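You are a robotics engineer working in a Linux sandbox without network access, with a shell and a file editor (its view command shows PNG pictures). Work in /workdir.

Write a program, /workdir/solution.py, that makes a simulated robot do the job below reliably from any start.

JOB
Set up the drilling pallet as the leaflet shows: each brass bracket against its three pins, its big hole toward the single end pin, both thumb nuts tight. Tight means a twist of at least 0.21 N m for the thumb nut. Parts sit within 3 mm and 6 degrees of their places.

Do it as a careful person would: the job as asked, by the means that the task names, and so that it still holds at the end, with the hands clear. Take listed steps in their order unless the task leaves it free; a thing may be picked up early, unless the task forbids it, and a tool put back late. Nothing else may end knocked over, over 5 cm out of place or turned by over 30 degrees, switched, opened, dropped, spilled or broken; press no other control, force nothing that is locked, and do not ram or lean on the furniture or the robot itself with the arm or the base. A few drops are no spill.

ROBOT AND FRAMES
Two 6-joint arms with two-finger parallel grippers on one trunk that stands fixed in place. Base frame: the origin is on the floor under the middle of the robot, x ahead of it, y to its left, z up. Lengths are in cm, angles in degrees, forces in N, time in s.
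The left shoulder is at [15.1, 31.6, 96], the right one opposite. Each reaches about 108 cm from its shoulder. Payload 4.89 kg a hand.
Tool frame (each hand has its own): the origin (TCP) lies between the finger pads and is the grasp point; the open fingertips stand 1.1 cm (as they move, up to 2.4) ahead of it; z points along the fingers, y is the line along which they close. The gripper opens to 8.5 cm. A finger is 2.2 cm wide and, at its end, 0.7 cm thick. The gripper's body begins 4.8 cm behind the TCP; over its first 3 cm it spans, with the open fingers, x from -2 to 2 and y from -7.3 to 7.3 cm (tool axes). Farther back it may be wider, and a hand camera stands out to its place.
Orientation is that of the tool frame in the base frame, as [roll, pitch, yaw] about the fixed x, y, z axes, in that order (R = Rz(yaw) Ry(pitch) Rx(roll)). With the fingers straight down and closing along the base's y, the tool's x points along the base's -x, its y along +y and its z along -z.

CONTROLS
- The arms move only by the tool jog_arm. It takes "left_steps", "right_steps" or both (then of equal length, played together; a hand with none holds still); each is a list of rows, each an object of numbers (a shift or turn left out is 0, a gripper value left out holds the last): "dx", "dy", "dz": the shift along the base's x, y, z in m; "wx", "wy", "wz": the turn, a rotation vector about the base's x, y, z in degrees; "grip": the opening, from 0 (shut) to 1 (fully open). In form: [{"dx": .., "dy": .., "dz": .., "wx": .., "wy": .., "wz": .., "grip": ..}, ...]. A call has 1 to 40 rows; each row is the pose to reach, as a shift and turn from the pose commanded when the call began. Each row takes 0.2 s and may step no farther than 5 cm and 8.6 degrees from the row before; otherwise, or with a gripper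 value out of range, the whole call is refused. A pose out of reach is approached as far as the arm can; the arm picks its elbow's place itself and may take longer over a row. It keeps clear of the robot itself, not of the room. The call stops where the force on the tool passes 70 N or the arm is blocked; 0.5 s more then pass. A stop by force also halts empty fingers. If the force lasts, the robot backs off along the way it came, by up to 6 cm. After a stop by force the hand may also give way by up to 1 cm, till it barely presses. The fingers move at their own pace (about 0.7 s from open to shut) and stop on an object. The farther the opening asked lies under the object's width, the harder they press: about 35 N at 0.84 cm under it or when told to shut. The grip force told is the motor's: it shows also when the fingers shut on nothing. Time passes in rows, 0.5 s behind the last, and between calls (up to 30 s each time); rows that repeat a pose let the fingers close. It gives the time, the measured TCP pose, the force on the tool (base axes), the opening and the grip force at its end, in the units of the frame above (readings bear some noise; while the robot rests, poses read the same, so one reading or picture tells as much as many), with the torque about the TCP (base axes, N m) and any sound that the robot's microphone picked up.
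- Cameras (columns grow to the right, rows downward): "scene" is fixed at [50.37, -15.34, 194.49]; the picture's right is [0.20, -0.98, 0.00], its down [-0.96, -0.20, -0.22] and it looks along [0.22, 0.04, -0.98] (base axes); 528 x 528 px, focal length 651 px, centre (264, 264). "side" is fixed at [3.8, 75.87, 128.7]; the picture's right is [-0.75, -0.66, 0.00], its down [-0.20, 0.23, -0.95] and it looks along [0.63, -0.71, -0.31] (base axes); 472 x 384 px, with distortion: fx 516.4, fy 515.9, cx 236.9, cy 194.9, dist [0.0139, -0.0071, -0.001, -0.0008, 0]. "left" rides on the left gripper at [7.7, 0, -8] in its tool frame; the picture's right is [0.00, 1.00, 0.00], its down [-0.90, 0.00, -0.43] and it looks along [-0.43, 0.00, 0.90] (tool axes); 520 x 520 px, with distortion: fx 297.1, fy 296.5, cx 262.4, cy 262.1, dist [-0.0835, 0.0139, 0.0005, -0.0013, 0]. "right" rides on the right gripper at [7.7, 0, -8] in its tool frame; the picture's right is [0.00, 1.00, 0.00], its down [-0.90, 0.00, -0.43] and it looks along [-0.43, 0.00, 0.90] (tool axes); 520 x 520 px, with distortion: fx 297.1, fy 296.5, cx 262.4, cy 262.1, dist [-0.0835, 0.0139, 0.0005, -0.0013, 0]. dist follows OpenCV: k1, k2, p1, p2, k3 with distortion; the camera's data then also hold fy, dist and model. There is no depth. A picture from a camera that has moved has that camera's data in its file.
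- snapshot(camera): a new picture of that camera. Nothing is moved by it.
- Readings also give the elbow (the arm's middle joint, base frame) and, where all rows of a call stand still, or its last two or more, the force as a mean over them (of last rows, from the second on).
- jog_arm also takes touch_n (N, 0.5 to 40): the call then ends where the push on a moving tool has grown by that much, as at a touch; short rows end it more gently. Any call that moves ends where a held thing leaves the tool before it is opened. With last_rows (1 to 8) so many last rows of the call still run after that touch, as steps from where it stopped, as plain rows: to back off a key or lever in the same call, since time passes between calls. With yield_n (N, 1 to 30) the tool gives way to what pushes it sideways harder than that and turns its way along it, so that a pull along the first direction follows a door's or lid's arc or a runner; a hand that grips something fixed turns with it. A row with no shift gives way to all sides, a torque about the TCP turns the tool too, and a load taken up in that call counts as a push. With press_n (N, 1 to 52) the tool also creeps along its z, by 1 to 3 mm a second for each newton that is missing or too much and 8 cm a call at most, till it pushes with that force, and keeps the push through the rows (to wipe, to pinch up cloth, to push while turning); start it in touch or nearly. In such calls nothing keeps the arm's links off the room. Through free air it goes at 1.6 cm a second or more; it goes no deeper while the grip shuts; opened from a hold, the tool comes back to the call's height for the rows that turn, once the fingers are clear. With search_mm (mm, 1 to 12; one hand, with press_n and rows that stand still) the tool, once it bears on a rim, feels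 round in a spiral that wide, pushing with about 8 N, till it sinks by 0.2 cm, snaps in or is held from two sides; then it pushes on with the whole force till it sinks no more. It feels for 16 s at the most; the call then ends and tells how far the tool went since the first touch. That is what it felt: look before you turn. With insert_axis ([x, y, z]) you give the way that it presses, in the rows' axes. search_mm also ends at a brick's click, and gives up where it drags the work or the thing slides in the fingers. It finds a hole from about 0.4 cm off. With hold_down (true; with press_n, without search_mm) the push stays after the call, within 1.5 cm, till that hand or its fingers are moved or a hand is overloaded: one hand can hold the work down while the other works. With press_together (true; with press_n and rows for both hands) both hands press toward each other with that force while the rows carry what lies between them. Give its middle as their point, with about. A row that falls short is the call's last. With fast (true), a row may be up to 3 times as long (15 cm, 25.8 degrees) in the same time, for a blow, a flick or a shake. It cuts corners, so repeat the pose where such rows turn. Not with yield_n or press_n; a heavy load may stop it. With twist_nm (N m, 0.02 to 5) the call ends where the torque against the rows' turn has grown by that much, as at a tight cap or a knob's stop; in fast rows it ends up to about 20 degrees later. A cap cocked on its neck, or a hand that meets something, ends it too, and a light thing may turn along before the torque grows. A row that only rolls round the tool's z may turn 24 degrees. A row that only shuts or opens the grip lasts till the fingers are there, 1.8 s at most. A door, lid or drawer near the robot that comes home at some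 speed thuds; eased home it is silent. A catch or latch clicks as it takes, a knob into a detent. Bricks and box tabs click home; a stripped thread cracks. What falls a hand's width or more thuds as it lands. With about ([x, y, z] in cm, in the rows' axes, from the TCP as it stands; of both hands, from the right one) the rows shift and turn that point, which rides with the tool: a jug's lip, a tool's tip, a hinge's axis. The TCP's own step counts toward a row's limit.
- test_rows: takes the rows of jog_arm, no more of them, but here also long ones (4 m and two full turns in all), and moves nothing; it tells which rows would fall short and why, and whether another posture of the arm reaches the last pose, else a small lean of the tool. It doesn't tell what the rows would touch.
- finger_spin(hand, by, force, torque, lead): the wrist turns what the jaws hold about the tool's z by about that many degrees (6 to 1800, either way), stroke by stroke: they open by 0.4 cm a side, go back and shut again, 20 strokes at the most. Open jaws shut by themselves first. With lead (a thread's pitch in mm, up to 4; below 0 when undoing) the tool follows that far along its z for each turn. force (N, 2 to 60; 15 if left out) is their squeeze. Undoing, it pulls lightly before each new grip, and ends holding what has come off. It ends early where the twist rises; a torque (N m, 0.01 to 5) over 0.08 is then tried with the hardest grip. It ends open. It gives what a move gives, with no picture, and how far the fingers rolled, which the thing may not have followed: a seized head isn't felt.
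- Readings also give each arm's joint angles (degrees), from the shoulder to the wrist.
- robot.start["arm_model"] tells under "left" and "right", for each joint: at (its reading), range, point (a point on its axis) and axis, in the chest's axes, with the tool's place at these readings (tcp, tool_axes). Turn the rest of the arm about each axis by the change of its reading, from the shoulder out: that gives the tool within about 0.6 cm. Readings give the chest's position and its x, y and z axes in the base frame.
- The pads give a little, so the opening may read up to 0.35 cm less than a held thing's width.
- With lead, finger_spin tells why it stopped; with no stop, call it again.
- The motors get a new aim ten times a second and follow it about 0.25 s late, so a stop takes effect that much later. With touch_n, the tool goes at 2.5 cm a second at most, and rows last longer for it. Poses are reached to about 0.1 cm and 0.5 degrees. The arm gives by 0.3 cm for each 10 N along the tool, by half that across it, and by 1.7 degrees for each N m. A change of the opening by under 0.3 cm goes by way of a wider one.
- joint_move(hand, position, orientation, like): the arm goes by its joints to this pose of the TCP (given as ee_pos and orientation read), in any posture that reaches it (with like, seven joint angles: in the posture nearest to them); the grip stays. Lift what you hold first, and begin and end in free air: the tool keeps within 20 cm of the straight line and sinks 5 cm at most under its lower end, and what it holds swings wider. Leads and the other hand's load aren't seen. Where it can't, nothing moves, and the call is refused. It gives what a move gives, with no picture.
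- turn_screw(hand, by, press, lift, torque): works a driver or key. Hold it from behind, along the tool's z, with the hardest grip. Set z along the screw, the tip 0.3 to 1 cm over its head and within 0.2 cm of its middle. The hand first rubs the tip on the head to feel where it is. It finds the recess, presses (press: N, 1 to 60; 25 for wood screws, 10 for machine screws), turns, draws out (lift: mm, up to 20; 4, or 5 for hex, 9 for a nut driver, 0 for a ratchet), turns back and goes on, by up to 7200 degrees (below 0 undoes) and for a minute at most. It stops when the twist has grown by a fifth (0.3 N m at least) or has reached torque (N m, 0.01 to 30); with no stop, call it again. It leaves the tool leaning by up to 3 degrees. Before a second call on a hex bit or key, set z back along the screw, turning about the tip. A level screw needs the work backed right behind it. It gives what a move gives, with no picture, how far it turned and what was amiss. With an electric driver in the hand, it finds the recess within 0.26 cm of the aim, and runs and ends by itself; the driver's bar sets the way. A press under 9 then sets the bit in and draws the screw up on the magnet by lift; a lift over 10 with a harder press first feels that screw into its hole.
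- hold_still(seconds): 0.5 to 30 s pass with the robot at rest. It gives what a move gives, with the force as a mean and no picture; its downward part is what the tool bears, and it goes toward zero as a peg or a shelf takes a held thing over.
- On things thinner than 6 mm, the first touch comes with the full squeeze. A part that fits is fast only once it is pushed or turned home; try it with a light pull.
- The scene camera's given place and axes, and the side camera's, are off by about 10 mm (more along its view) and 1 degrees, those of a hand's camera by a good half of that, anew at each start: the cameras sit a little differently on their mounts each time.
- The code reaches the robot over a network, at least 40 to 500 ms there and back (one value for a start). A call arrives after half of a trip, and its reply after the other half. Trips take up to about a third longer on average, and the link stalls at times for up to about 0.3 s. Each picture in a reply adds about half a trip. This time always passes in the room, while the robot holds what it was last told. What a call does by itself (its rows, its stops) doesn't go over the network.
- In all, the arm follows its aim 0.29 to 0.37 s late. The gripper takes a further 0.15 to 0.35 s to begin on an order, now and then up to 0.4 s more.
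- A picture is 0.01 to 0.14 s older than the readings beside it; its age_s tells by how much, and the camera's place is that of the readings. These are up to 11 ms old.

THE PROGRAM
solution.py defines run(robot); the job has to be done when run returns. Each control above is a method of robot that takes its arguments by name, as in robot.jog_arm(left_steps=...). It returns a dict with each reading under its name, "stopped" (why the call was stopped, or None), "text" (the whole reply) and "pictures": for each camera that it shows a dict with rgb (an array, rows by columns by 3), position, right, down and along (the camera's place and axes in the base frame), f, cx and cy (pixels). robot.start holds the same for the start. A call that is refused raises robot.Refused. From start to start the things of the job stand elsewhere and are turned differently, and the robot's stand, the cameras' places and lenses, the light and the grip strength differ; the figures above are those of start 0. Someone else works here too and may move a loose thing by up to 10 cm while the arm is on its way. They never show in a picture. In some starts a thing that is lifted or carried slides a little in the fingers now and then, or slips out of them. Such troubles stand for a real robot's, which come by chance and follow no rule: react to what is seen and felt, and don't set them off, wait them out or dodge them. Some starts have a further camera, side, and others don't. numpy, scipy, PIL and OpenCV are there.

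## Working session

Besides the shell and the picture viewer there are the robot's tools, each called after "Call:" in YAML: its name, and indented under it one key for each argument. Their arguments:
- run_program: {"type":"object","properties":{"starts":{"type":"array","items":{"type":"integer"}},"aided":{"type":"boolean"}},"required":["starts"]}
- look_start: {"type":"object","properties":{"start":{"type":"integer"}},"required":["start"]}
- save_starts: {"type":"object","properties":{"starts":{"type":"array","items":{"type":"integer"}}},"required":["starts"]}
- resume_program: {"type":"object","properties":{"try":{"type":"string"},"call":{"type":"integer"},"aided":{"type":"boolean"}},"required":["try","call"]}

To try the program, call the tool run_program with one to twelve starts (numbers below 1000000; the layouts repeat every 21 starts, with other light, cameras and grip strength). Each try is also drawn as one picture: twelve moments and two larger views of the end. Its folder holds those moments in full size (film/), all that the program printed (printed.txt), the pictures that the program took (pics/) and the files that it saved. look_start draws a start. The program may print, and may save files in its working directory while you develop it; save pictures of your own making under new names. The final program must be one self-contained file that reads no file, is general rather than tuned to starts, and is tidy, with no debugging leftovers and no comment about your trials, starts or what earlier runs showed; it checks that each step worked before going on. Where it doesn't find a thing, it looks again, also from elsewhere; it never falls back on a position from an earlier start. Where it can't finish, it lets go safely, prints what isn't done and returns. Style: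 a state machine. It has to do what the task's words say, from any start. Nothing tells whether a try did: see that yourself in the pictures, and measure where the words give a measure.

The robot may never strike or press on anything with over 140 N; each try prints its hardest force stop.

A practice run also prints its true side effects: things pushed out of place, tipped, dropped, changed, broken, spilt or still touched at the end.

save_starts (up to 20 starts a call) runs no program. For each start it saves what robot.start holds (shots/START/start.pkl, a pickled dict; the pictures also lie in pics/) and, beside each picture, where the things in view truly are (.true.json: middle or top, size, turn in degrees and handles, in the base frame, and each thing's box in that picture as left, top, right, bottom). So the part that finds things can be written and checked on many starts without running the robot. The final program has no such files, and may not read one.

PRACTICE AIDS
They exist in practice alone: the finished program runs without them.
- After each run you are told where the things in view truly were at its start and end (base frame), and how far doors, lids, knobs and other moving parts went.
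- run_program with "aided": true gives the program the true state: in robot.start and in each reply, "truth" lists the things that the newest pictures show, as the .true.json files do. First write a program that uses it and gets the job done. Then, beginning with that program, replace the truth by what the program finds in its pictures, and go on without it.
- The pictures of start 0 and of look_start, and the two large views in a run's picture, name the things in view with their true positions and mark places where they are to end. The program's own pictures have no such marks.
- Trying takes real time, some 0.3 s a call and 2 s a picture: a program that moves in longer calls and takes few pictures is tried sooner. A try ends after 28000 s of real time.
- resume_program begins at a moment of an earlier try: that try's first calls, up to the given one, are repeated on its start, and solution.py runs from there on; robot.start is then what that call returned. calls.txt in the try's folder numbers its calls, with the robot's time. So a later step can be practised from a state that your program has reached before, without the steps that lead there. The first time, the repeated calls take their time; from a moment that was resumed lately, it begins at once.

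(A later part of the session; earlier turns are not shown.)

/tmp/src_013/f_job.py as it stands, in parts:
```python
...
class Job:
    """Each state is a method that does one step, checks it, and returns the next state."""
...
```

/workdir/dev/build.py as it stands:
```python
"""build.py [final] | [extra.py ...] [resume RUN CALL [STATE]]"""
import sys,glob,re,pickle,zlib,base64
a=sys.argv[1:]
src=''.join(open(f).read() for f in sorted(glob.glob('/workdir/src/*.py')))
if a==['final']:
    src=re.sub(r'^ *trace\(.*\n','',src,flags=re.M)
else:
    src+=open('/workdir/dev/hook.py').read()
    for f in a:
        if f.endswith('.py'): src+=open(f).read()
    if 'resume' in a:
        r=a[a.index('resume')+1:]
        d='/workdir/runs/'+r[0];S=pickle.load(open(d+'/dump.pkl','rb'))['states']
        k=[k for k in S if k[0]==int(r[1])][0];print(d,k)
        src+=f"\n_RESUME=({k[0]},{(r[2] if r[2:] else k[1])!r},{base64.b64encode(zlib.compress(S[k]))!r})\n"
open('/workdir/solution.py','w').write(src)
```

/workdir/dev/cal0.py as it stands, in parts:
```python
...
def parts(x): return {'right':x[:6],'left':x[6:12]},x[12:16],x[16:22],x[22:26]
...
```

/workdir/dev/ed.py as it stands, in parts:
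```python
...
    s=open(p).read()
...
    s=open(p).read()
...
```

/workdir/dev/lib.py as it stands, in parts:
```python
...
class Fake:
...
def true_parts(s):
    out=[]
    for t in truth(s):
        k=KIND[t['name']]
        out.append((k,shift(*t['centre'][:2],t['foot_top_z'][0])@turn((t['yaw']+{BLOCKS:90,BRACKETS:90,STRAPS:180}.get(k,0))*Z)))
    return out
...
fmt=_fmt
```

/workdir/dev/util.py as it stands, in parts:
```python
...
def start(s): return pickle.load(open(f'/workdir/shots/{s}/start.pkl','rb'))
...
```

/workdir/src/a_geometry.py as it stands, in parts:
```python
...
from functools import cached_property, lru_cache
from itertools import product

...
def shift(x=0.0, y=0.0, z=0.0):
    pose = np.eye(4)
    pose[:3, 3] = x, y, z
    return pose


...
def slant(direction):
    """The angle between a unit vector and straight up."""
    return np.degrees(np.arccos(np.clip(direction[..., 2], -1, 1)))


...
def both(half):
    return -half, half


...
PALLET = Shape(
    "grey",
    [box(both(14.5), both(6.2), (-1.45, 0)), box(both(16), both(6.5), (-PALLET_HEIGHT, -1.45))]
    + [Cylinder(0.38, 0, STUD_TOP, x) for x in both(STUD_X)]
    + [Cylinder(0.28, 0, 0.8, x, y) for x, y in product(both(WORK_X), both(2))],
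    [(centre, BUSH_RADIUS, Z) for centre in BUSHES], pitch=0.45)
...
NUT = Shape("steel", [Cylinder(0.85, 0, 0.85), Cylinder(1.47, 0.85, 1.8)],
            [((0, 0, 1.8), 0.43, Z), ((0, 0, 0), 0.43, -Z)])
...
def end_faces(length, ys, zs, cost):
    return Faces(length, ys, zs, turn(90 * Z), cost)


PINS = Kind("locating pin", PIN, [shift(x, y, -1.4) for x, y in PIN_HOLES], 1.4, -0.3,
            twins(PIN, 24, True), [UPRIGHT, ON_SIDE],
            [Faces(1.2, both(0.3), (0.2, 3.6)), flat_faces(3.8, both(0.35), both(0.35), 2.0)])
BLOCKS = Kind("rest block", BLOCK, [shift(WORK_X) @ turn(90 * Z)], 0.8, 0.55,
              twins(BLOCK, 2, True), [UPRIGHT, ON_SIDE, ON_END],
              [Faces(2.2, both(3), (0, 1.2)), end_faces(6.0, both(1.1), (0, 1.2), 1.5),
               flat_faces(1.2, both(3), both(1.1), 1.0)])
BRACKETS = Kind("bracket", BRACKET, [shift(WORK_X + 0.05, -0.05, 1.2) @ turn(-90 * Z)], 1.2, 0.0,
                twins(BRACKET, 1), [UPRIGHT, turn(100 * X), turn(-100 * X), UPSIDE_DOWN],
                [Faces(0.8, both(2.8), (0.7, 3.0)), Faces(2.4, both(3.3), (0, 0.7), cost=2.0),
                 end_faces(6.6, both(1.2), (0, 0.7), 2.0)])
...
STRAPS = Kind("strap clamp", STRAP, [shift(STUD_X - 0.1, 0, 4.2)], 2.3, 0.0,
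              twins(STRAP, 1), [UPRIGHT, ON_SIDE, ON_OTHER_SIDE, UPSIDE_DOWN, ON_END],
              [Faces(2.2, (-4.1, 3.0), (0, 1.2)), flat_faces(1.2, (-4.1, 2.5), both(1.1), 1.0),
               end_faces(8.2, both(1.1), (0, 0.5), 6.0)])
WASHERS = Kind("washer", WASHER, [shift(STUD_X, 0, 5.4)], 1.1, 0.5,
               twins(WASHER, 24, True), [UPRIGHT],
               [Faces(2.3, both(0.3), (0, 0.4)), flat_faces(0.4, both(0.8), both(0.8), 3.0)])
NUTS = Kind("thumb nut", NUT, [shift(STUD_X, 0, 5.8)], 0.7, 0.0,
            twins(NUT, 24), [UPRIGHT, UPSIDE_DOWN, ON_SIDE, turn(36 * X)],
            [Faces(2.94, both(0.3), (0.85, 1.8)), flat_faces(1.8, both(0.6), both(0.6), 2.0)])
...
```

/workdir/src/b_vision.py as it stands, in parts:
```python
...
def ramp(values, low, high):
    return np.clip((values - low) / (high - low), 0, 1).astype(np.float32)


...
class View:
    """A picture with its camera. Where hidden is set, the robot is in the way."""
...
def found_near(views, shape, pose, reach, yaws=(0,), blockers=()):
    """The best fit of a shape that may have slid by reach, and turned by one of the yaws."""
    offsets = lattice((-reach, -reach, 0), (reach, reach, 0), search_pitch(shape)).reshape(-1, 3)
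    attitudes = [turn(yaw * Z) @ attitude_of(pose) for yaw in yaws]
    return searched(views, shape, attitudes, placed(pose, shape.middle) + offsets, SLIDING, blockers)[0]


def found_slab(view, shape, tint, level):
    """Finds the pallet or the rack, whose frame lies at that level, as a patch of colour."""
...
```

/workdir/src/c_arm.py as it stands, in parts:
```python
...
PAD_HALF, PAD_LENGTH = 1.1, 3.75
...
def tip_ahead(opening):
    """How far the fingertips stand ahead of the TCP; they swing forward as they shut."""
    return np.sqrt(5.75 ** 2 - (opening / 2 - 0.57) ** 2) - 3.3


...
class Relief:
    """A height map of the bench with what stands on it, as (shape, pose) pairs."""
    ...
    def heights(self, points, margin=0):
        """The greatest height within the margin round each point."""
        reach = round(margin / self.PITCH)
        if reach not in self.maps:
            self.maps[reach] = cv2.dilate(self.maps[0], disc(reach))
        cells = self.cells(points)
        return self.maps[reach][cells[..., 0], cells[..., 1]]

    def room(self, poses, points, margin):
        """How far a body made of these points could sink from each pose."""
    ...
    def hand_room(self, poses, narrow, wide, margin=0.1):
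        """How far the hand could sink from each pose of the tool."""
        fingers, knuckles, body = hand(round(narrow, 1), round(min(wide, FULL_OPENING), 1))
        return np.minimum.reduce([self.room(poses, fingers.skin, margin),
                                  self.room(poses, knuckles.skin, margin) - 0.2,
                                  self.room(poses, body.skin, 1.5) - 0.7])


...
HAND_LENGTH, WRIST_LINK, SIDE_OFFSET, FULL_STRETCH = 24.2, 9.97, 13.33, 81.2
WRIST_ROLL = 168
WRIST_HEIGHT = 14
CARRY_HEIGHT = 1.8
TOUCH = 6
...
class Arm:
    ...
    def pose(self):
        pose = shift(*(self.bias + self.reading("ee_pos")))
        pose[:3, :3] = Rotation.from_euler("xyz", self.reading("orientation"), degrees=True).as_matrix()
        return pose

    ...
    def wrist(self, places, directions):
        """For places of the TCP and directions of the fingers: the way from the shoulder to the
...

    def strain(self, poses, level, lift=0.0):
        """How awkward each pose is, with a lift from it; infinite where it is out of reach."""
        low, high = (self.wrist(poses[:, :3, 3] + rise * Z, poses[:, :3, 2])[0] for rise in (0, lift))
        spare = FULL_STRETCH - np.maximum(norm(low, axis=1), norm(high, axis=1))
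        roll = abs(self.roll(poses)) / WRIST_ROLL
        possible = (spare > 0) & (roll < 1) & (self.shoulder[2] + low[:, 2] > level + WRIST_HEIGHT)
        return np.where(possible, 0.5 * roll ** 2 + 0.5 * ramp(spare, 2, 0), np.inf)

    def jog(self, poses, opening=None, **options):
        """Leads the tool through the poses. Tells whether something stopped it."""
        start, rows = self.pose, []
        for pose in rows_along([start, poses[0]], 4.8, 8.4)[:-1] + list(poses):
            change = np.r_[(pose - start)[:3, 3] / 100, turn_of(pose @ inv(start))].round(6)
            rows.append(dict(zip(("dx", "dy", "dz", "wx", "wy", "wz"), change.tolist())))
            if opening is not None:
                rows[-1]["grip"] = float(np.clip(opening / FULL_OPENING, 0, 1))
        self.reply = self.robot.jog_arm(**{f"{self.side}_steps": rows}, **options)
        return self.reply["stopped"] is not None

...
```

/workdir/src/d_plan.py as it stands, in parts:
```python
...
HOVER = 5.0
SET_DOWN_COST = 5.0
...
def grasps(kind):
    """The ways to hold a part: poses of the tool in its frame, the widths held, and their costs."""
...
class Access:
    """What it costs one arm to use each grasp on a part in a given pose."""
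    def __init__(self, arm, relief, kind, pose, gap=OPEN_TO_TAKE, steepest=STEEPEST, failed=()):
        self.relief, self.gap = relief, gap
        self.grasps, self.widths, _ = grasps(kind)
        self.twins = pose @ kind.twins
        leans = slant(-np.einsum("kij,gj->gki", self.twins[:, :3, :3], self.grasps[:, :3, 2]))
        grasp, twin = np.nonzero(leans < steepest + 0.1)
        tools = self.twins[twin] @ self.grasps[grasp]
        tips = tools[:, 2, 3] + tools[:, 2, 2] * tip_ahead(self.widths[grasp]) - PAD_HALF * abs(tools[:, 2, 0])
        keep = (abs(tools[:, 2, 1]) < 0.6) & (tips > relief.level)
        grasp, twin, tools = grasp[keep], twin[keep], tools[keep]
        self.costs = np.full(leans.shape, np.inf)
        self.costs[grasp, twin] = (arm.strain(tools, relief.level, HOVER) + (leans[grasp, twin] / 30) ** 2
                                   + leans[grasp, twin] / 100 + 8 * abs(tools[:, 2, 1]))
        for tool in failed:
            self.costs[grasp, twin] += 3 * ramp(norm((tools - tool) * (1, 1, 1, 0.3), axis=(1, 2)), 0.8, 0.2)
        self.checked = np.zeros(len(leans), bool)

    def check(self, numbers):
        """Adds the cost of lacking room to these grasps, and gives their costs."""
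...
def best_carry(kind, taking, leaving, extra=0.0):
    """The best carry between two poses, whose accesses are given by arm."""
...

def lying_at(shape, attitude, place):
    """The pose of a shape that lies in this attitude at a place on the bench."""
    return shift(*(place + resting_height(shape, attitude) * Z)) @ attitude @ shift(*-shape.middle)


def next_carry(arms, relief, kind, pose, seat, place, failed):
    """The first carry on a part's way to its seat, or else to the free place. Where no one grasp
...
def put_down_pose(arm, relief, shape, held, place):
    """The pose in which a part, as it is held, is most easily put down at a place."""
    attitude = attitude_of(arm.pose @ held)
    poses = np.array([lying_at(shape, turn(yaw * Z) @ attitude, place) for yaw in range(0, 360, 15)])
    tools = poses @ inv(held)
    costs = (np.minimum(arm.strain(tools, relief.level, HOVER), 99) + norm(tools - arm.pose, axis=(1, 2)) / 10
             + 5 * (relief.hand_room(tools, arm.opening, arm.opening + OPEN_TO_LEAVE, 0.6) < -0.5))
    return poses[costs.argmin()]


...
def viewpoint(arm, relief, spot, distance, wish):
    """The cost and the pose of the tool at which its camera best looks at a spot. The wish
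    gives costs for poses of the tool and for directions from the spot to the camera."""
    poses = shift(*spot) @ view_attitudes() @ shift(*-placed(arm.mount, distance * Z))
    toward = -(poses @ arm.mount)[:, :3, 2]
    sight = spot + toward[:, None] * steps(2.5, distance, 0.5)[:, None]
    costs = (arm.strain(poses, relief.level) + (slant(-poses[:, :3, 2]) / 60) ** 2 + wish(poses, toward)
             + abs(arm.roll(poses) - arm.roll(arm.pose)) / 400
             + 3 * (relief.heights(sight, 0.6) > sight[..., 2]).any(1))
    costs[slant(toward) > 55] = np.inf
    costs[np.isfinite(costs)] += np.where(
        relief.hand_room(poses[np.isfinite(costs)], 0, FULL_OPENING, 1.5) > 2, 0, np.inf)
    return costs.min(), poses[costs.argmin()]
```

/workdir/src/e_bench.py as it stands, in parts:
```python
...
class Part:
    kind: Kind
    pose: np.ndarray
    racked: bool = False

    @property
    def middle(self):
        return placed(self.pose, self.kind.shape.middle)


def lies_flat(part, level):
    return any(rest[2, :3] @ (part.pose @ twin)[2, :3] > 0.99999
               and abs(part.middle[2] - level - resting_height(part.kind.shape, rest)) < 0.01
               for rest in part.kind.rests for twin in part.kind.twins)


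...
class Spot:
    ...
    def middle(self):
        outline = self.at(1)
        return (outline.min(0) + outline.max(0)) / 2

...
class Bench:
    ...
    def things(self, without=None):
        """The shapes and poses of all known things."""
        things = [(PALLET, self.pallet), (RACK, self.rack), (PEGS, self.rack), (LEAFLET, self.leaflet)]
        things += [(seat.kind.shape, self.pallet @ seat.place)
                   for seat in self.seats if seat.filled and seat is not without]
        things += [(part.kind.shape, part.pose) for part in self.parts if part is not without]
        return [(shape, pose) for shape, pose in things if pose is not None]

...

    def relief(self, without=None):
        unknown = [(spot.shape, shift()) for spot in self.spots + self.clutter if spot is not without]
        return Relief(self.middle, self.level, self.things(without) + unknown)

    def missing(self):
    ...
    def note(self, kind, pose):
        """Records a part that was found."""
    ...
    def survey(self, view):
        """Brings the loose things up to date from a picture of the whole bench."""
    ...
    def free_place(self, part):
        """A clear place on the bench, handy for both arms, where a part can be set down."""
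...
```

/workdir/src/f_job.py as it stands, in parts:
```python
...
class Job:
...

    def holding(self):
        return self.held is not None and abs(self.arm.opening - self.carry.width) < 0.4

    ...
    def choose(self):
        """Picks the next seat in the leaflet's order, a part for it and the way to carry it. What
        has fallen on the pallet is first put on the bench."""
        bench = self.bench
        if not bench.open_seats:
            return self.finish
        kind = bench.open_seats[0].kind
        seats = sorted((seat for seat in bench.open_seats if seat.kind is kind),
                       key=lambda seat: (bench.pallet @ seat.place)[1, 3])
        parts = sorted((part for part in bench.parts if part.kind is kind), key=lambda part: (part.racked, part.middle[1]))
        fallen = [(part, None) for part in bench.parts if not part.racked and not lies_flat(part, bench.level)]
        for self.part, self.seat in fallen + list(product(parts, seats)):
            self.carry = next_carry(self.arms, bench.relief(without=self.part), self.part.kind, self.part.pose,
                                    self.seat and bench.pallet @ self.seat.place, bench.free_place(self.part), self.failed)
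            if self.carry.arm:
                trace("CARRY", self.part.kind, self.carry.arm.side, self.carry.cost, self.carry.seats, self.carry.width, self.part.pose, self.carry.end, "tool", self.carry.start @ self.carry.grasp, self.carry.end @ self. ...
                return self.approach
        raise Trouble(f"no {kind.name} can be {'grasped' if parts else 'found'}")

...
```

View /workdir/v/a.png

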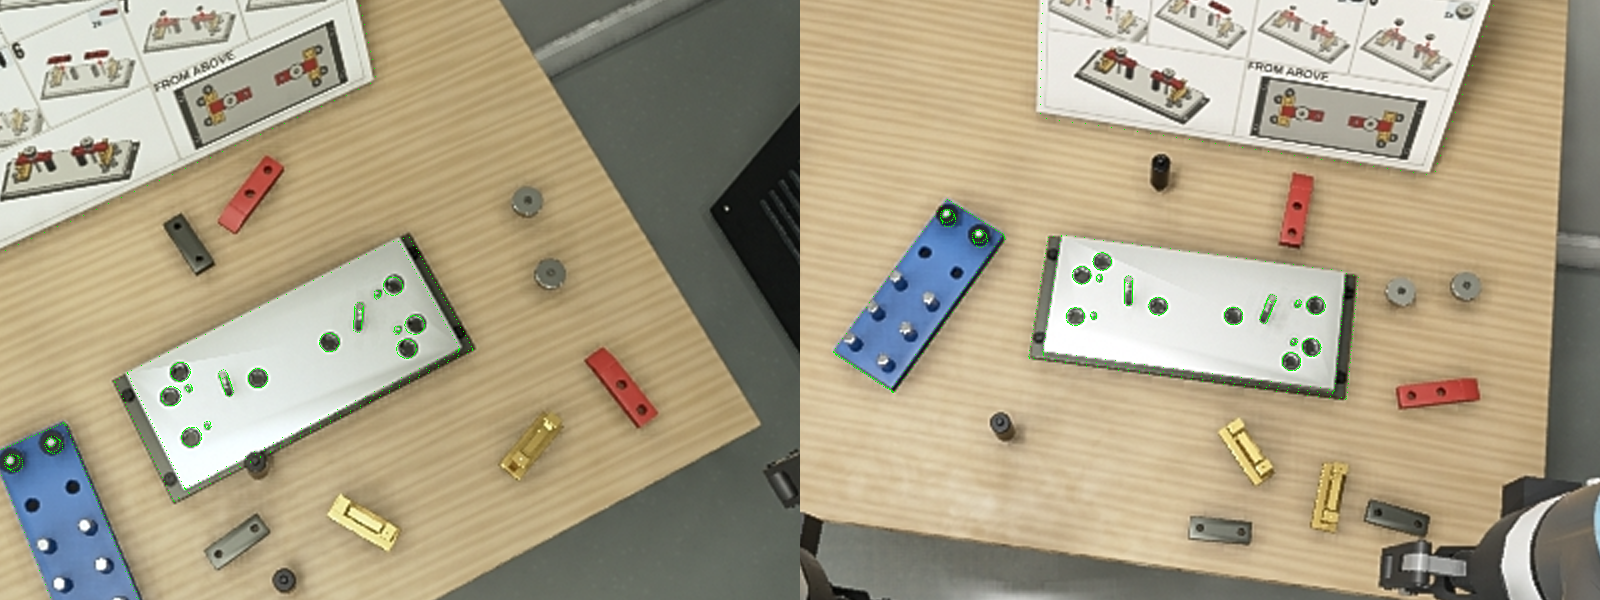

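```bash
cd /workdir/dev && cat >> lib.py <<'EOF'
def true_bench(s):
    f=Fake(s);v=View(f.start['pictures']['scene'])
    b=Bench(found_slab(v,PALLET,'white',76.2).pose);b.survey(v)
    tp=true_parts(s)
    d=[(found_near([v],k.shape,p,3).pose-p)[:3,3] for k,p in tp if k in(BLOCKS,STRAPS,BRACKETS)]
    v.pose=shift(*-np.median(d,0))@v.pose
    b=Bench(found_slab(v,PALLET,'white',76.2).pose);b.survey(v)
    for k,p in tp: b.parts.append(Part(k,p,racked=k in(PINS,WASHERS) and p[2,3]>74.1))
    rest=[sp for sp in b.spots if all(norm((sp.middle-p.middle)[:2])>4 for p in b.parts)]
    rest.sort(key=lambda sp:-found_near([v],NUT,shift(*sp.middle[:2],74),1).score)
    for sp in rest[:2]: b.parts.append(Part(NUTS,found_near([v],NUT,shift(*sp.middle[:2],74),1).pose))
    b.spots=[];b.clutter=[c for c in b.clutter if c.middle[1]>20]
    return b,[Arm(f,'right'),Arm(f,'left')]
EOF
cat > t.py <<'EOF'
from lib import *
for s in (7,17):
    b,arms=true_bench(s)
    p=max((p for p in b.parts if p.kind is STRAPS),key=lambda p:p.middle[0])
    seat=[x for x in b.seats if x.kind is STRAPS][0]
    for full in (0,1):
        for x in b.seats[:12]: x.filled=bool(full)
        if full: b.parts=[q for q in b.parts if q.kind in (STRAPS,WASHERS,NUTS)]
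        c=next_carry(arms,b.relief(p),p.kind,p.pose,b.pallet@seat.place,b.free_place(p),[])
        print(s,fmt(b.pallet),full,c.cost,c.width,c.seats,c.arm and fmt(c.start@c.grasp))
        for a in arms:
            A=Access(a,b.relief(p),STRAPS,p.pose);ok=np.flatnonzero(np.isfinite(A.costs.min(1)))
            print('  ',a.side,len(ok),np.unique(A.widths[ok],return_counts=True),np.isfinite(A.check(ok)).sum() if len(ok) else 0)
print(np.unique(grasps(STRAPS)[1],return_counts=True))
EOF
python3 t.py
```

```text
7 (89.69,-11.43,76.20 y89.9 t0.0) 0 inf 0.0 False None
   right 0 (array([], dtype=float64), array([], dtype=int64)) 0
   left 0 (array([], dtype=float64), array([], dtype=int64)) 0
7 (89.69,-11.43,76.20 y89.9 t0.0) 1 inf 0.0 False None
   right 0 (array([], dtype=float64), array([], dtype=int64)) 0
   left 0 (array([], dtype=float64), array([], dtype=int64)) 0
17 (89.36,-11.48,76.20 y90.4 t0.0) 0 4.866522626582721 2.2 True (104.59,-20.78,77.01 y175.0 t155.0)
   right 796 (array([2.2]), array([796])) 2
   left 0 (array([], dtype=float64), array([], dtype=int64)) 0
17 (89.36,-11.48,76.20 y90.4 t0.0) 1 inf 0.0 False None
   right 796 (array([2.2]), array([796])) 0
   left 0 (array([], dtype=float64), array([], dtype=int64)) 0
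(array([1.2, 2.2, 8.2]), array([52592, 44666, 14666]))
```

```bash
cd /workdir/dev && cat > t.py <<'EOF'
from lib import *
m=start(17)['arm_model']['right']
for k,v in m.items(): print(k,v)
EOF
python3 t.py; grep -h "fell short\|TROUBLE" ../runs/01*/log.txt | cut -c1-150 | head -20; cat ../runs/005_start15/printed.txt | head -30 | cut -c1-250
```

```text
at [-3.01, 10.01, 0.0, 90.98, 100.99, 90.01, -2.99]
range [[-170.0, 170.0], [-95.0, 112.0], [0.0, 0.0], [2.0, 164.0], [-66.0, 273.0], [-170.0, 170.0], [-175.0, 175.0]]
point [[6.0, -42.0, 0.0], [6.73, -28.22, 0.0], [6.73, -28.22, 0.0], [13.41, -41.69, 41.85], [51.84, -43.71, 34.38], [52.51, -31.03, 34.38], [62.49, -31.55, 24.38]]
axis [[0.0, 0.0, 1.0], [0.0525, 0.9986, 0.0], [0.0, 0.0, 0.0], [0.0525, 0.9986, 0.0], [-0.0525, -0.9986, 0.0], [-0.9986, 0.0525, 0.0], [0.0, -0.0001, -1.0]]
slides [False, False, False, False, False, False, False]
tcp [62.49, -31.56, 10.18]
tool_axes [[-1.0, 0.0004, 0.0], [0.0004, 1.0, -0.0001], [0.0, -0.0001, -1.0]]
 30 87s !! TROUBLE the locating pin does not go in
 57 153s !! TROUBLE the locating pin does not go in
 72 179s !! TROUBLE the locating pin is not where it was
 83 201s !! TROUBLE the locating pin is not where it was
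 94 223s !! TROUBLE the locating pin is not where it was
105 245s !! TROUBLE the locating pin is not where it was
116 268s !! TROUBLE the locating pin is not where it was
127 290s !! TROUBLE the locating pin is not where it was
138 312s !! TROUBLE the locating pin is not where it was
149 334s !! TROUBLE the locating pin is not where it was
160 355s !! TROUBLE the locating pin is not where it was
171 377s !! TROUBLE the locating pin is not where it was
 70 262s !! TROUBLE the locating pin is not where it was
 84 298s !! TROUBLE the right arm was stopped on its way
108 354s !! TROUBLE the locating pin is not where it was
119 379s !! TROUBLE the locating pin is not where it was
130 405s !! TROUBLE the locating pin is not where it was
141 434s !! TROUBLE the locating pin is not where it was
152 462s !! TROUBLE the locating pin is not where it was
163 491s !! TROUBLE the locating pin is not where it was
pallet t 6.5 p [ 81.85 -20.96  90.22] o [179.8, -0.4, -180.0] f [0.4 0.5 0. ] tq [0.0, 0.0, 0.04] open 8.5 0.0 j [5.6, 45.3, 0.0, 61.7, 106.6, 89.8, 5.7] stop None
pallet t 8.7 p [ 77.19 -21.07  88.43] o [-179.9, 19.3, 180.0] f [ 0.4 -0.6  0.1] tq [0.02, -0.02, -0.02] open 8.5 0.0 j [6.8, 34.5, 0.0, 91.5, 145.2, 92.4, 6.4] stop None
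pallet t 12.0 p [ 83.41 -22.4   88.31] o [179.9, -0.4, -120.0] f [ 1.2 -0.1 -0.7] tq [-0.01, 0.02, 0.02] open 8.5 0.0 j [4.6, 47.9, 0.0, 59.8, 107.4, 90.2, -55.4] stop None
pallet t 15.3 p [ 85.57 -23.19  90.21] o [-179.9, -0.3, -60.1] f [ 0.2 -0.3  0.7] tq [0.0, -0.02, -0.02] open 8.5 0.1 j [3.9, 49.8, 0.0, 53.6, 103.6, 90.2, -116.0] stop None
pallet t 18.4 p [ 85.65 -21.21  90.34] o [-179.8, -5.7, -10.0] f [0.9 0.3 0.1] tq [-0.02, -0.01, 0.0] open 8.5 0.1 j [5.6, 47.7, 0.0, 58.8, 112.1, 91.3, -164.5] stop None
pallet t 27.1 p [ 82.93 -18.62  88.21] o [-179.8, 4.8, 120.0] f [-0.6  0.4  0. ] tq [0.0, -0.03, 0.01] open 8.5 0.0 j [8.7, 48.2, 0.0, 60.0, 109.8, 94.6, 68.7] stop None
pallet t 30.4 p [ 85.26 -19.28  92.23] o [179.8, -5.5, 60.0] f [ 0.9 -0.1 -1. ] tq [-0.01, 0.03, -0.01] open 8.5 0.1 j [5.3, 47.7, 0.0, 55.3, 106.4, 85.6, 125.5] stop None
pallet t 36.7 p [ 82.66 -20.96  96.26] o [-179.9, -10.5, 179.7] f [ 0.6 -0.2  0.1] tq [-0.01, 0.01, 0.03] open 8.5 0.1 j [5.4, 52.4, 0.0, 37.8, 79.6, 89.1, 5.6] stop None
pallet t 39.2 p [ 84.38 -12.11  86.25] o [179.9, -0.6, -179.9] f [-0.8  0.   0.5] tq [0.01, 0.01, 0.03] open 8.5 0.1 j [11.6, 55.5, 0.0, 48.6, 103.5, 89.8, 11.6] stop None
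pallet t 42.9 p [ 83.24 -14.57  85.69] o [180.0, 19.8, -110.0] f [0.4 0.5 0.1] tq [0.01, 0.01, -0.03] open 8.5 0.1 j [4.8, 47.1, 0.0, 70.3, 126.0, 72.1, -63.8] stop None
pallet t 49.6 p [83.28 -9.46 85.81] o [180.0, 19.4, 110.0] f [-0.6  1.  -0.4] tq [-0.02, 0.01, 0.01] open 8.5 0.0 j [19.2, 57.3, 0.0, 48.1, 105.7, 109.4, 89.1] stop None
pallet t 53.3 p [ 84.36 -29.97  86.19] o [-180.0, -0.3, -180.0] f [-0.5  0.3 -0.2] tq [-0.01, -0.01, 0.0] open 8.5 0.0 j [-1.0, 48.1, 0.0, 62.8, 110.6, 90.0, -1.0] stop None
pallet t 56.9 p [ 83.35 -32.59  85.82] o [-179.7, 19.3, -110.0] f [ 0.3 -0.5 -0.6] tq [0.0, 0.0, 0.01] open 8.5 0.0 j [-8.9, 43.2, 0.0, 75.9, 123.2, 71.1, -78.2] stop None
pallet t 63.6 p [ 83.29 -27.43  85.78] o [179.8, 19.4, 109.7] f [0.7 0.1 0.3] tq [0.02, -0.03, -0.01] open 8.5 0.0 j [6.6, 47.4, 0.0, 68.3, 120.4, 108.9, 76.1] stop None
bracket t 68.0 p [ 67.77 -29.49  82.78] o [179.9, 34.5, 123.1] f [ 0.4 -0.1 -0.1] tq [-0.02, 0.0, 0.02] open 8.5 0.1 j [10.8, 34.4, 0.0, 107.7, 156.7, 121.6, 63.5] stop None
bracket t 70.7 p [ 69.91 -32.95  81.88] o [-179.6, -0.5, 123.0] f [ 0.2 -0.5 -0.9] tq [0.0, 0.03, -0.01] open 8.5 0.1 j [-4.0, 33.4, 0.0, 96.7, 129.5, 89.8, 53.0] stop None
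bracket t 73.9 p [ 67.99 -30.16  82.85] o [179.7, 29.5, 179.9] f [0.1 1.1 0.3] tq [-0.01, -0.02, 0.02] open 8.5 0.0 j [-1.9, 29.9, 0.0, 119.9, 179.3, 88.8, -1.6] stop None
bracket t 76.6 p [ 67.62 -30.37  82.78] o [-179.9, 34.3, -147.2] f [-0.1 -0.6  0.6] tq [-0.02, -0.04, -0.02] open 8.5 0.1 j [-10.6, 29.7, 0.0, 122.2, 178.4, 67.3, -37.9] stop None
bracket t 79.5 p [ 68.08 -30.18  82.78] o [-180.0, 29.7, -99.7] f [-0.1 -0.4  0.1] tq [-0.01, -0.03, 0.0] open 8.5 0.0 j [-12.9, 30.6, 0.0, 106.0, 134.6, 60.4, -93.7] stop None
bracket t 82.4 p [ 68.16 -30.17  82.87] o [180.0, 29.4, -57.2] f [0.  0.6 0.6] tq [0.01, -0.03, -0.02] open 8.5 0.0 j [-9.7, 37.3, 0.0, 87.4, 103.8, 68.8, -136.5] stop None
strap t 90.9 p [ 75.8  -37.79  80.42] o [-180.0, -0.4, 179.9] f [0.  0.2 0.2] tq [0.02, 0.02, -0.01] open 8.5 0.2 j [-7.6, 40.4, 0.0, 86.7, 126.7, 90.1, -7.4] stop None
strap t 94.4 p [ 71.38 -39.44  82.45] o [-180.0, 34.4, -125.4] f [ 1.1  0.2 -0.5] tq [-0.04, -0.01, -0.03] open 8.5 0.1 j [-21.8, 32.4, 0.0, 110.0, 151.5, 56.7, -73.7] stop None
strap t 98.5 p [ 71.6  -37.04  82.48] o [179.9, 29.7, 145.1] f [ 0.2 -0.5 -0.7] tq [-0.01, 0.01, -0.01] open 8.5 0.1 j [-1.7, 34.0, 0.0, 110.8, 170.3, 105.7, 29.6] stop None
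nut t 103.4 p [ 98.5  -40.4   80.74] o [-179.9, 4.5, 179.9] f [-0.8 -0.5  0.5] tq [0.0, 0.01, 0.01] open 8.5 0.1 j [-7.5, 73.2, 0.0, 23.0, 100.6, 89.6, -7.4] stop None
nut t 106.1 p [ 93.8  -40.49  82.12] o [179.9, 36.5, -179.8] f [-0.3 -0.4 -0.1] tq [0.02, 0.01, 0.01] open 8.5 0.1 j [-9.4, 53.8, 0.0, 76.7, 166.5, 84.2, -7.8] stop None
nut t 109.0 p [ 95.22 -40.6   81.9 ] o [180.0, 29.5, -140.1] f [ 0.2 -0.1  1.2] tq [-0.02, -0.01, 0.05] open 8.5 0.1 j [-14.1, 57.0, 0.0, 62.6, 138.0, 66.5, -50.1] stop None
post t 114.7 p [ 69.98 -10.16  83.96] o [180.0, -0.6, -179.7] f [ 0.3  0.4 -0.6] tq [0.01, -0.04, -0.01] open 8.5 0.0 j [15.6, 39.5, 0.0, 82.0, 121.0, 89.8, 15.3] stop None
post t 117.3 p [ 65.41 -10.03  84.32] o [-179.8, 36.5, -179.9] f [-0.4  0.   1.2] tq [0.01, 0.02, 0.0] open 8.5 0.0 j [21.4, 34.5, 0.0, 112.6, 181.7, 102.6, 17.4] stop None
post t 120.6 p [ 66.53 -10.6   83.85] o [-179.9, 34.6, -120.2] f [ 0.  -0.1  0.1] tq [-0.03, -0.03, 0.0] open 8.5 0.0 j [6.4, 33.0, 0.0, 111.0, 166.4, 62.9, -47.9] stop None
block t 125.3 p [69.92  5.95 79.48] o [-180.0, -0.5, -159.9] f [ 0.8  0.4 -0.4] tq [0.02, 0.0, -0.01] open 8.5 0.0 j [27.2, 53.2, 0.0, 63.7, 116.3, 90.0, 7.1] stop None
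```

View /workdir/start0/pics/000_side.png

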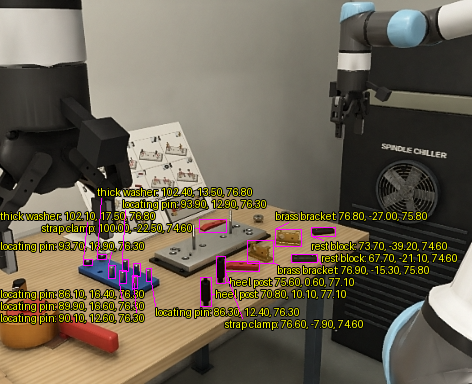

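```bash
cd /workdir/dev && cat ed.py && cat > t.py <<'EOF'
from ed import *
sub('c','''WRIST_ROLL = 168
WRIST_HEIGHT = 14
''','''WRIST_ROLL = 173
WRIST_HEIGHT, WRIST_RADIUS = 12, 4.5
''')
between('c','    def strain(','    def jog(','''    def strain(self, poses, relief, lift=0.0):
        """How awkward each pose is, with a lift from it; infinite where it is out of reach or
        the wrist has no room."""
        places, directions = poses[:, :3, 3], poses[:, :3, 2]
        (low, link), (high, _) = (self.wrist(places + rise * Z, directions) for rise in (0, lift))
        spare = FULL_STRETCH - np.maximum(norm(low, axis=1), norm(high, axis=1))
        roll = abs(self.roll(poses)) / WRIST_ROLL
        forearm, knee = self.shoulder + low, places - HAND_LENGTH * directions - WRIST_LINK * link
        underside = np.array([knee + along * link + WRIST_RADIUS * directions for along in (-4, 0, 5)]
                             + [knee + share * (forearm - knee) - WRIST_RADIUS * Z for share in (0.4, 0.8, 1.2)])
        possible = ((spare > 0) & (roll < 1) & (forearm[:, 2] > relief.level + WRIST_HEIGHT)
                    & (underside[..., 2] > relief.heights(underside, 3) + 0.5).all(0))
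        return np.where(possible, 0.5 * roll ** 2 + 0.5 * ramp(spare, 2, 0) + ramp(roll, 0.95, 1), np.inf)

''')
sub('d','arm.strain(tools, relief.level, HOVER) + (leans','arm.strain(tools, relief, HOVER) + (leans')
sub('d','arm.strain(tools, relief.level, HOVER), 99','arm.strain(tools, relief, HOVER), 99')
sub('d','arm.strain(poses, relief.level)','arm.strain(poses, relief)')
sub('d','''def lying_at(''','''def grasping_cost(arms, relief, kind, pose):
    access = {arm: Access(arm, relief, kind, pose) for arm in arms}
    return best_carry(kind, access, access).cost


def lying_at(''')
sub('e','''    def relief(self, without=None):
        unknown = [(spot.shape, shift()) for spot in self.spots + self.clutter if spot is not without]
        return Relief(self.middle, self.level, self.things(without) + unknown)
''','''    def relief(self, without=None, seats=()):
        """The heights of things as they are, or as they will be when these seats are filled."""
        unknown = [(spot.shape, shift()) for spot in self.spots + self.clutter if spot is not without]
        coming = [(seat.kind.shape, self.pallet @ seat.place) for seat in seats]
        return Relief(self.middle, self.level, self.things(without) + unknown + coming)
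''')
sub('e','''    racked: bool = False
''','''    racked: bool = False
    can_wait: bool = False
''')
sub('f','''    def holding(self):''','''    def can_wait(self, part):
        """Whether a part may lie where it is until its turn: not if it has fallen on something,
        nor if the parts that go on the pallet before it would bar the way to it."""
        bench = self.bench
        if not (part.can_wait or part.racked) and lies_flat(part, bench.level):
            before = list(takewhile(lambda seat: seat.kind is not part.kind, bench.open_seats))
            now, later = (grasping_cost(self.arms, bench.relief(part, seats), part.kind, part.pose) for seats in ([], before))
            part.can_wait = later <= now + SET_DOWN_COST
        return part.can_wait or part.racked

    def holding(self):''')
sub('f','''        fallen = [(part, None) for part in bench.parts if not part.racked and not lies_flat(part, bench.level)]
        for self.part, self.seat in fallen + list''','''        urgent = [(part, None) for part in bench.parts if not self.can_wait(part)]
        for self.part, self.seat in urgent + list''')
sub('f','''What
        has fallen on the pallet is first put on the bench."""''','''What
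        cannot wait where it lies is first put in a free place."""''')
sub('a','import product','import product, takewhile')
EOF
python3 t.py && cat > t_plan.py <<'EOF'
import lib
from lib import *
cv2.setNumThreads(1)
lib.trace=lambda *a:None
for s in map(int,sys.argv[1:]):
    j=Job(Fake(s));j.bench,j.arms=true_bench(s);b=j.bench
    out=[];tm=0
    for _ in range(30):
        t0=time.time()
        try: r=j.choose()
        except Trouble as e: out.append('!!'+str(e));break
        tm=max(tm,time.time()-t0)
        if r==j.finish: break
        c=j.carry
        out.append(f"{j.part.kind.name[:2]}{c.arm.side[0].upper()}{slant(-(c.start@c.grasp)[:3,2]):.0f}"+('' if c.seats else '>')+('' if c.width==j.part.kind.faces[0].width else f'[{c.width}]'))
        b.parts.remove(j.part)
        if c.seats: j.seat.filled=True
        else: b.note(j.part.kind,c.end)
    print(s,' '.join(out),f'max {tm:.0f}s',flush=True)
EOF
(timeout 550 python3 t_plan.py 0 1 2 3 4 5 6 7 8 9 10 > /tmp/p1.txt 2>&1 &) ; timeout 550 python3 t_plan.py 11 12 13 14 15 16 17 18 19 20 > /tmp/p2.txt 2>&1; sleep 25; cat /tmp/p1.txt /tmp/p2.txt
```

```text
import glob
def sub(name,old,new):
    p=glob.glob(f'/workdir/src/{name}_*.py')[0] if len(name)==1 else '/workdir/'+name
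    s=open(p).read()
    assert s.count(old)==1,(name,s.count(old),old)
    open(p,'w').write(s.replace(old,new))
def between(name,a,b,new):
    """replace from the start of a up to (not including) b"""
    p=glob.glob(f'/workdir/src/{name}_*.py')[0] if len(name)==1 else '/workdir/'+name
    s=open(p).read()
    assert s.count(a)==1,(name,s.count(a),a)
    i=s.index(a);j=s.index(b,i+1) if b else len(s)
    open(p,'w').write(s[:i]+new+s[j:])
0 loR15 loR25 loL25 loL20 loL5 loL15 reR30 reR30 brR0 brR10 heR0 heR5 stR30> stR0 stR5 waL30 waL20 thR0 thR5 max 41s
1 loR0 loR0 loR0 loR0 loL0 loR0 reR25 reL5> reL30 brR0> brR0 brR0 heR15 heR15 stR0 stR0 waR10 waL10 thR0 thR5 max 15s
2 loR0 loR0 loR0 loR0 loR0 loR0 reR30 reL30 brR0 brR0 heR10 heL20 stR0 stR5 waR5 waR10 thR0 thR0 max 12s
3 loR0 loR0 loR10 loR0 loL0 loL10 reR30 reL30 brR0 brR0 heR15 heR15 stR0 stR10 waR25 waL10 thR0 thR0 max 16s
4 loR0 loR5 loR10 loR0 loR5 loL0 reR25 reR25 brR0 brR0 heR0 heR0 stR0 stR10[8.2] waL30 waL10 thR0 thR0 max 14s
5 loR5 loR10 loR15 loL20 loL5 loL15 reR30 reL30 brR0 brR10 heR25 heL20 stR0 stR20 waL30 waL15 thR0 thR10 max 12s
6 loR5 loR0 loR0 loR10 loL5 loL0 reR30 reR30 brR0 brR0 heR15 heL20 stR0 stR0 waR20 waL5 thR10 thR5 max 15s
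7 loR10 loR5 loR0 loL20 loL15 loL5 reR35 reL30 brR0 brR10 heR0 heR5 stR0 !!no strap clamp can be grasped max 13s
8 loR0 loR0 loR0 loR0 loL0 loR0 reR25 reL0> reL30 brL0> brR0 brR0 heL30 heL20 stR0 stR0 waR0 waL10 thR5 thR5 max 12s
9 loR0 loR5 loR10 loR0 loL5 loL15 reR25 reR30 brL0> brL0> brR0 brR0 heR0 heR0 stR0 stR0 waR25 waL20 thR0 thR5 max 11s
11 loR20 loR15 loR10 loL5 loL5 loL0 reR20> reR30 reL30 brR0 brR0 heR0 heR0 stR0 stR0 waL20 waL10 thR0 thR5 max 40s
12 loR5 loR0 loR0 loR5 loR5 loR0 reR30 reL0> reL25 brR0 brR0 heR0 heR15 stR0 stR0 waR15 waL10 thR0 thR5 max 15s
13 loR0 loR5 loR10 loR5 loL0 loL0 reR30 reL30 brR0 brR0 heR0 heR5 stR0 stR0 waL20 waL5 thR5 thL5 max 18s
14 loR0 loR5 loR15 loR0 loL0 loL10 reR30 reL25 brR0 brR0 heR0 heR0 stR15 stR0 waL30 waL15 thR0 thR0 max 15s
15 loR5 loR0 loR0 loR5 loR5 loR0 reR30 reR30 brR0 brR0 heR0 heR0 stR0 stR0 waR20 waR25 thR25> thR0 thR0 max 14s
16 loR0 loR0 loR0 loR0 loR0 loR0 reR30 reL30 brR0 brR0 heR20 heR20 stR0 stR0 waR0 waR0 thR0 thR0 max 12s
17 loR20 loR15 loR10 loL20 loL5 loL15 reR25 reL30 brR0 brR10 heR30 heR0 stR0 stR20 waR30 waL15 thR0 thR5 max 14s
18 loR0 loR0 loR0 loR0 loR0 loL0 reR30 reR30 brR0 brR0 heR15 heR15 stR0 stR0 waR15 waL10 thR0 thR5 max 13s
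19 loR0 loR0 loR0 loR0 loL0 loR0 reR30 reR30 brR0> brR0 brR0 heR0 heR0 stR0 stR0 waR20 waL10 thR0 thR5 max 15s
20 loR5 loR25 loR20 loL25 loL15 loL5 reR30 reR25 brR0 brR10 heR0 heL20 stR0 stR10 waL30 waL20 thR0 thR10 max 15s
```

```bash
cd /workdir/dev && cat > t.py <<'EOF'
from lib import *
b,arms=true_bench(7)
p=max((p for p in b.parts if p.kind is STRAPS),key=lambda p:p.middle[0])
G,W,C=grasps(STRAPS);a=arms[0];rel=b.relief(p)
T=p.pose@G[W==8.2];C=C[W==8.2]
lean=slant(-T[:,:3,2]);ok=(lean<60)&(T[:,0,2]>0);T=T[ok];lean=lean[ok];C=C[ok]
tips=T[:,2,3]+T[:,2,2]*tip_ahead(8.2)-PAD_HALF*abs(T[:,2,0])
low,link=a.wrist(T[:,:3,3],T[:,:3,2]);spare=FULL_STRETCH-norm(low,axis=1);roll=a.roll(T)
st=a.strain(T,rel,5);room=rel.hand_room(T,8.2,9)
for l in range(25,56,5):
  for far in (0,1):
    m=(abs(lean-l)<1)&((abs(roll)>90)==far)&(tips>74)
    if not m.any(): continue
    i=np.flatnonzero(m)[spare[m].argmax()]
    print(l,m.sum(),round(roll[i]),spare[i].round(2),(low[i]+a.shoulder).round(1),st[m].min(),room[m].max().round(2),C[i].round(2))
EOF
python3 t.py
```

```text
(no output)
```

```bash
cd /workdir/dev && cat >> t.py <<'EOF'
print(len(T),np.unique(lean.round()),np.unique(tips.round(2)))
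EOF
python3 t.py
```

```text
4324 [ 5. 10. 15. 20. 25. 30. 35. 40. 45. 50. 55. 60.] [72.1  72.35 72.6  72.85 73.1  73.35 73.6  73.85 74.1 ]
```

```bash
cd /workdir/dev && python3 -c "
from ed import *
sub('a','end_faces(8.2, both(1.1), (0, 0.5), 6.0)','end_faces(8.2, both(1.1), (0, 0.8), 9.0)')
" && python3 t.py && python3 t_plan.py 7 4
```

```text
25 15 -20 -2.2 [ 89.1 -34.7  93.7] inf 0.1 11.59
25 15 160 -2.2 [ 89.1 -34.7  93.7] inf 0.1 11.59
30 14 -20 -0.86 [ 87.7 -35.4  92. ] inf 0.1 11.57
30 14 160 -0.86 [ 87.7 -35.4  92. ] inf 0.1 11.57
35 14 -19 0.4 [ 86.4 -36.1  90.2] 0.4066579906456548 -0.67 11.75
35 14 161 0.4 [ 86.4 -36.1  90.2] 0.8334747434813068 0.1 11.75
40 13 -18 1.41 [ 85.2 -36.8  88.2] 0.15217752932646134 -1.79 11.86
40 13 162 1.41 [ 85.2 -36.8  88.2] 0.5837966800060395 0.1 11.86
45 12 -17 2.17 [ 84.3 -37.5  86.1] 0.004946141054787742 -2.91 11.75
45 12 163 2.17 [ 84.3 -37.5  86.1] 0.4426027058518634 0.1 11.75
50 13 -16 2.77 [ 83.4 -38.1  84. ] inf -4.04 11.98
50 13 164 2.77 [ 83.4 -38.1  84. ] inf -0.73 11.98
55 14 -15 3.08 [ 82.7 -38.6  81.7] inf -5.15 12.07
55 14 165 3.08 [ 82.7 -38.6  81.7] inf -2.22 12.07
5716 [ 5. 10. 15. 20. 25. 30. 35. 40. 45. 50. 55. 60.] [72.1  72.35 72.6  72.85 73.1  73.35 73.6  73.85 74.1  74.35]
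7 loR10 loR5 loR0 loL20 loL15 loL5 reR35 reL30 brR0 brR10 heR0 heR5 stR0 stR35[8.2] waR25 waL15 thR0 thR10 max 24s
4 loR0 loR5 loR10 loR0 loR5 loL0 reR25 reR25 brR0 brR0 heR0 heR0 stR0 stR10[8.2] waL30 waL10 thR0 thR0 max 19s
```

```bash
cd /workdir && python3 dev/build.py
```

```text
(no output)
```

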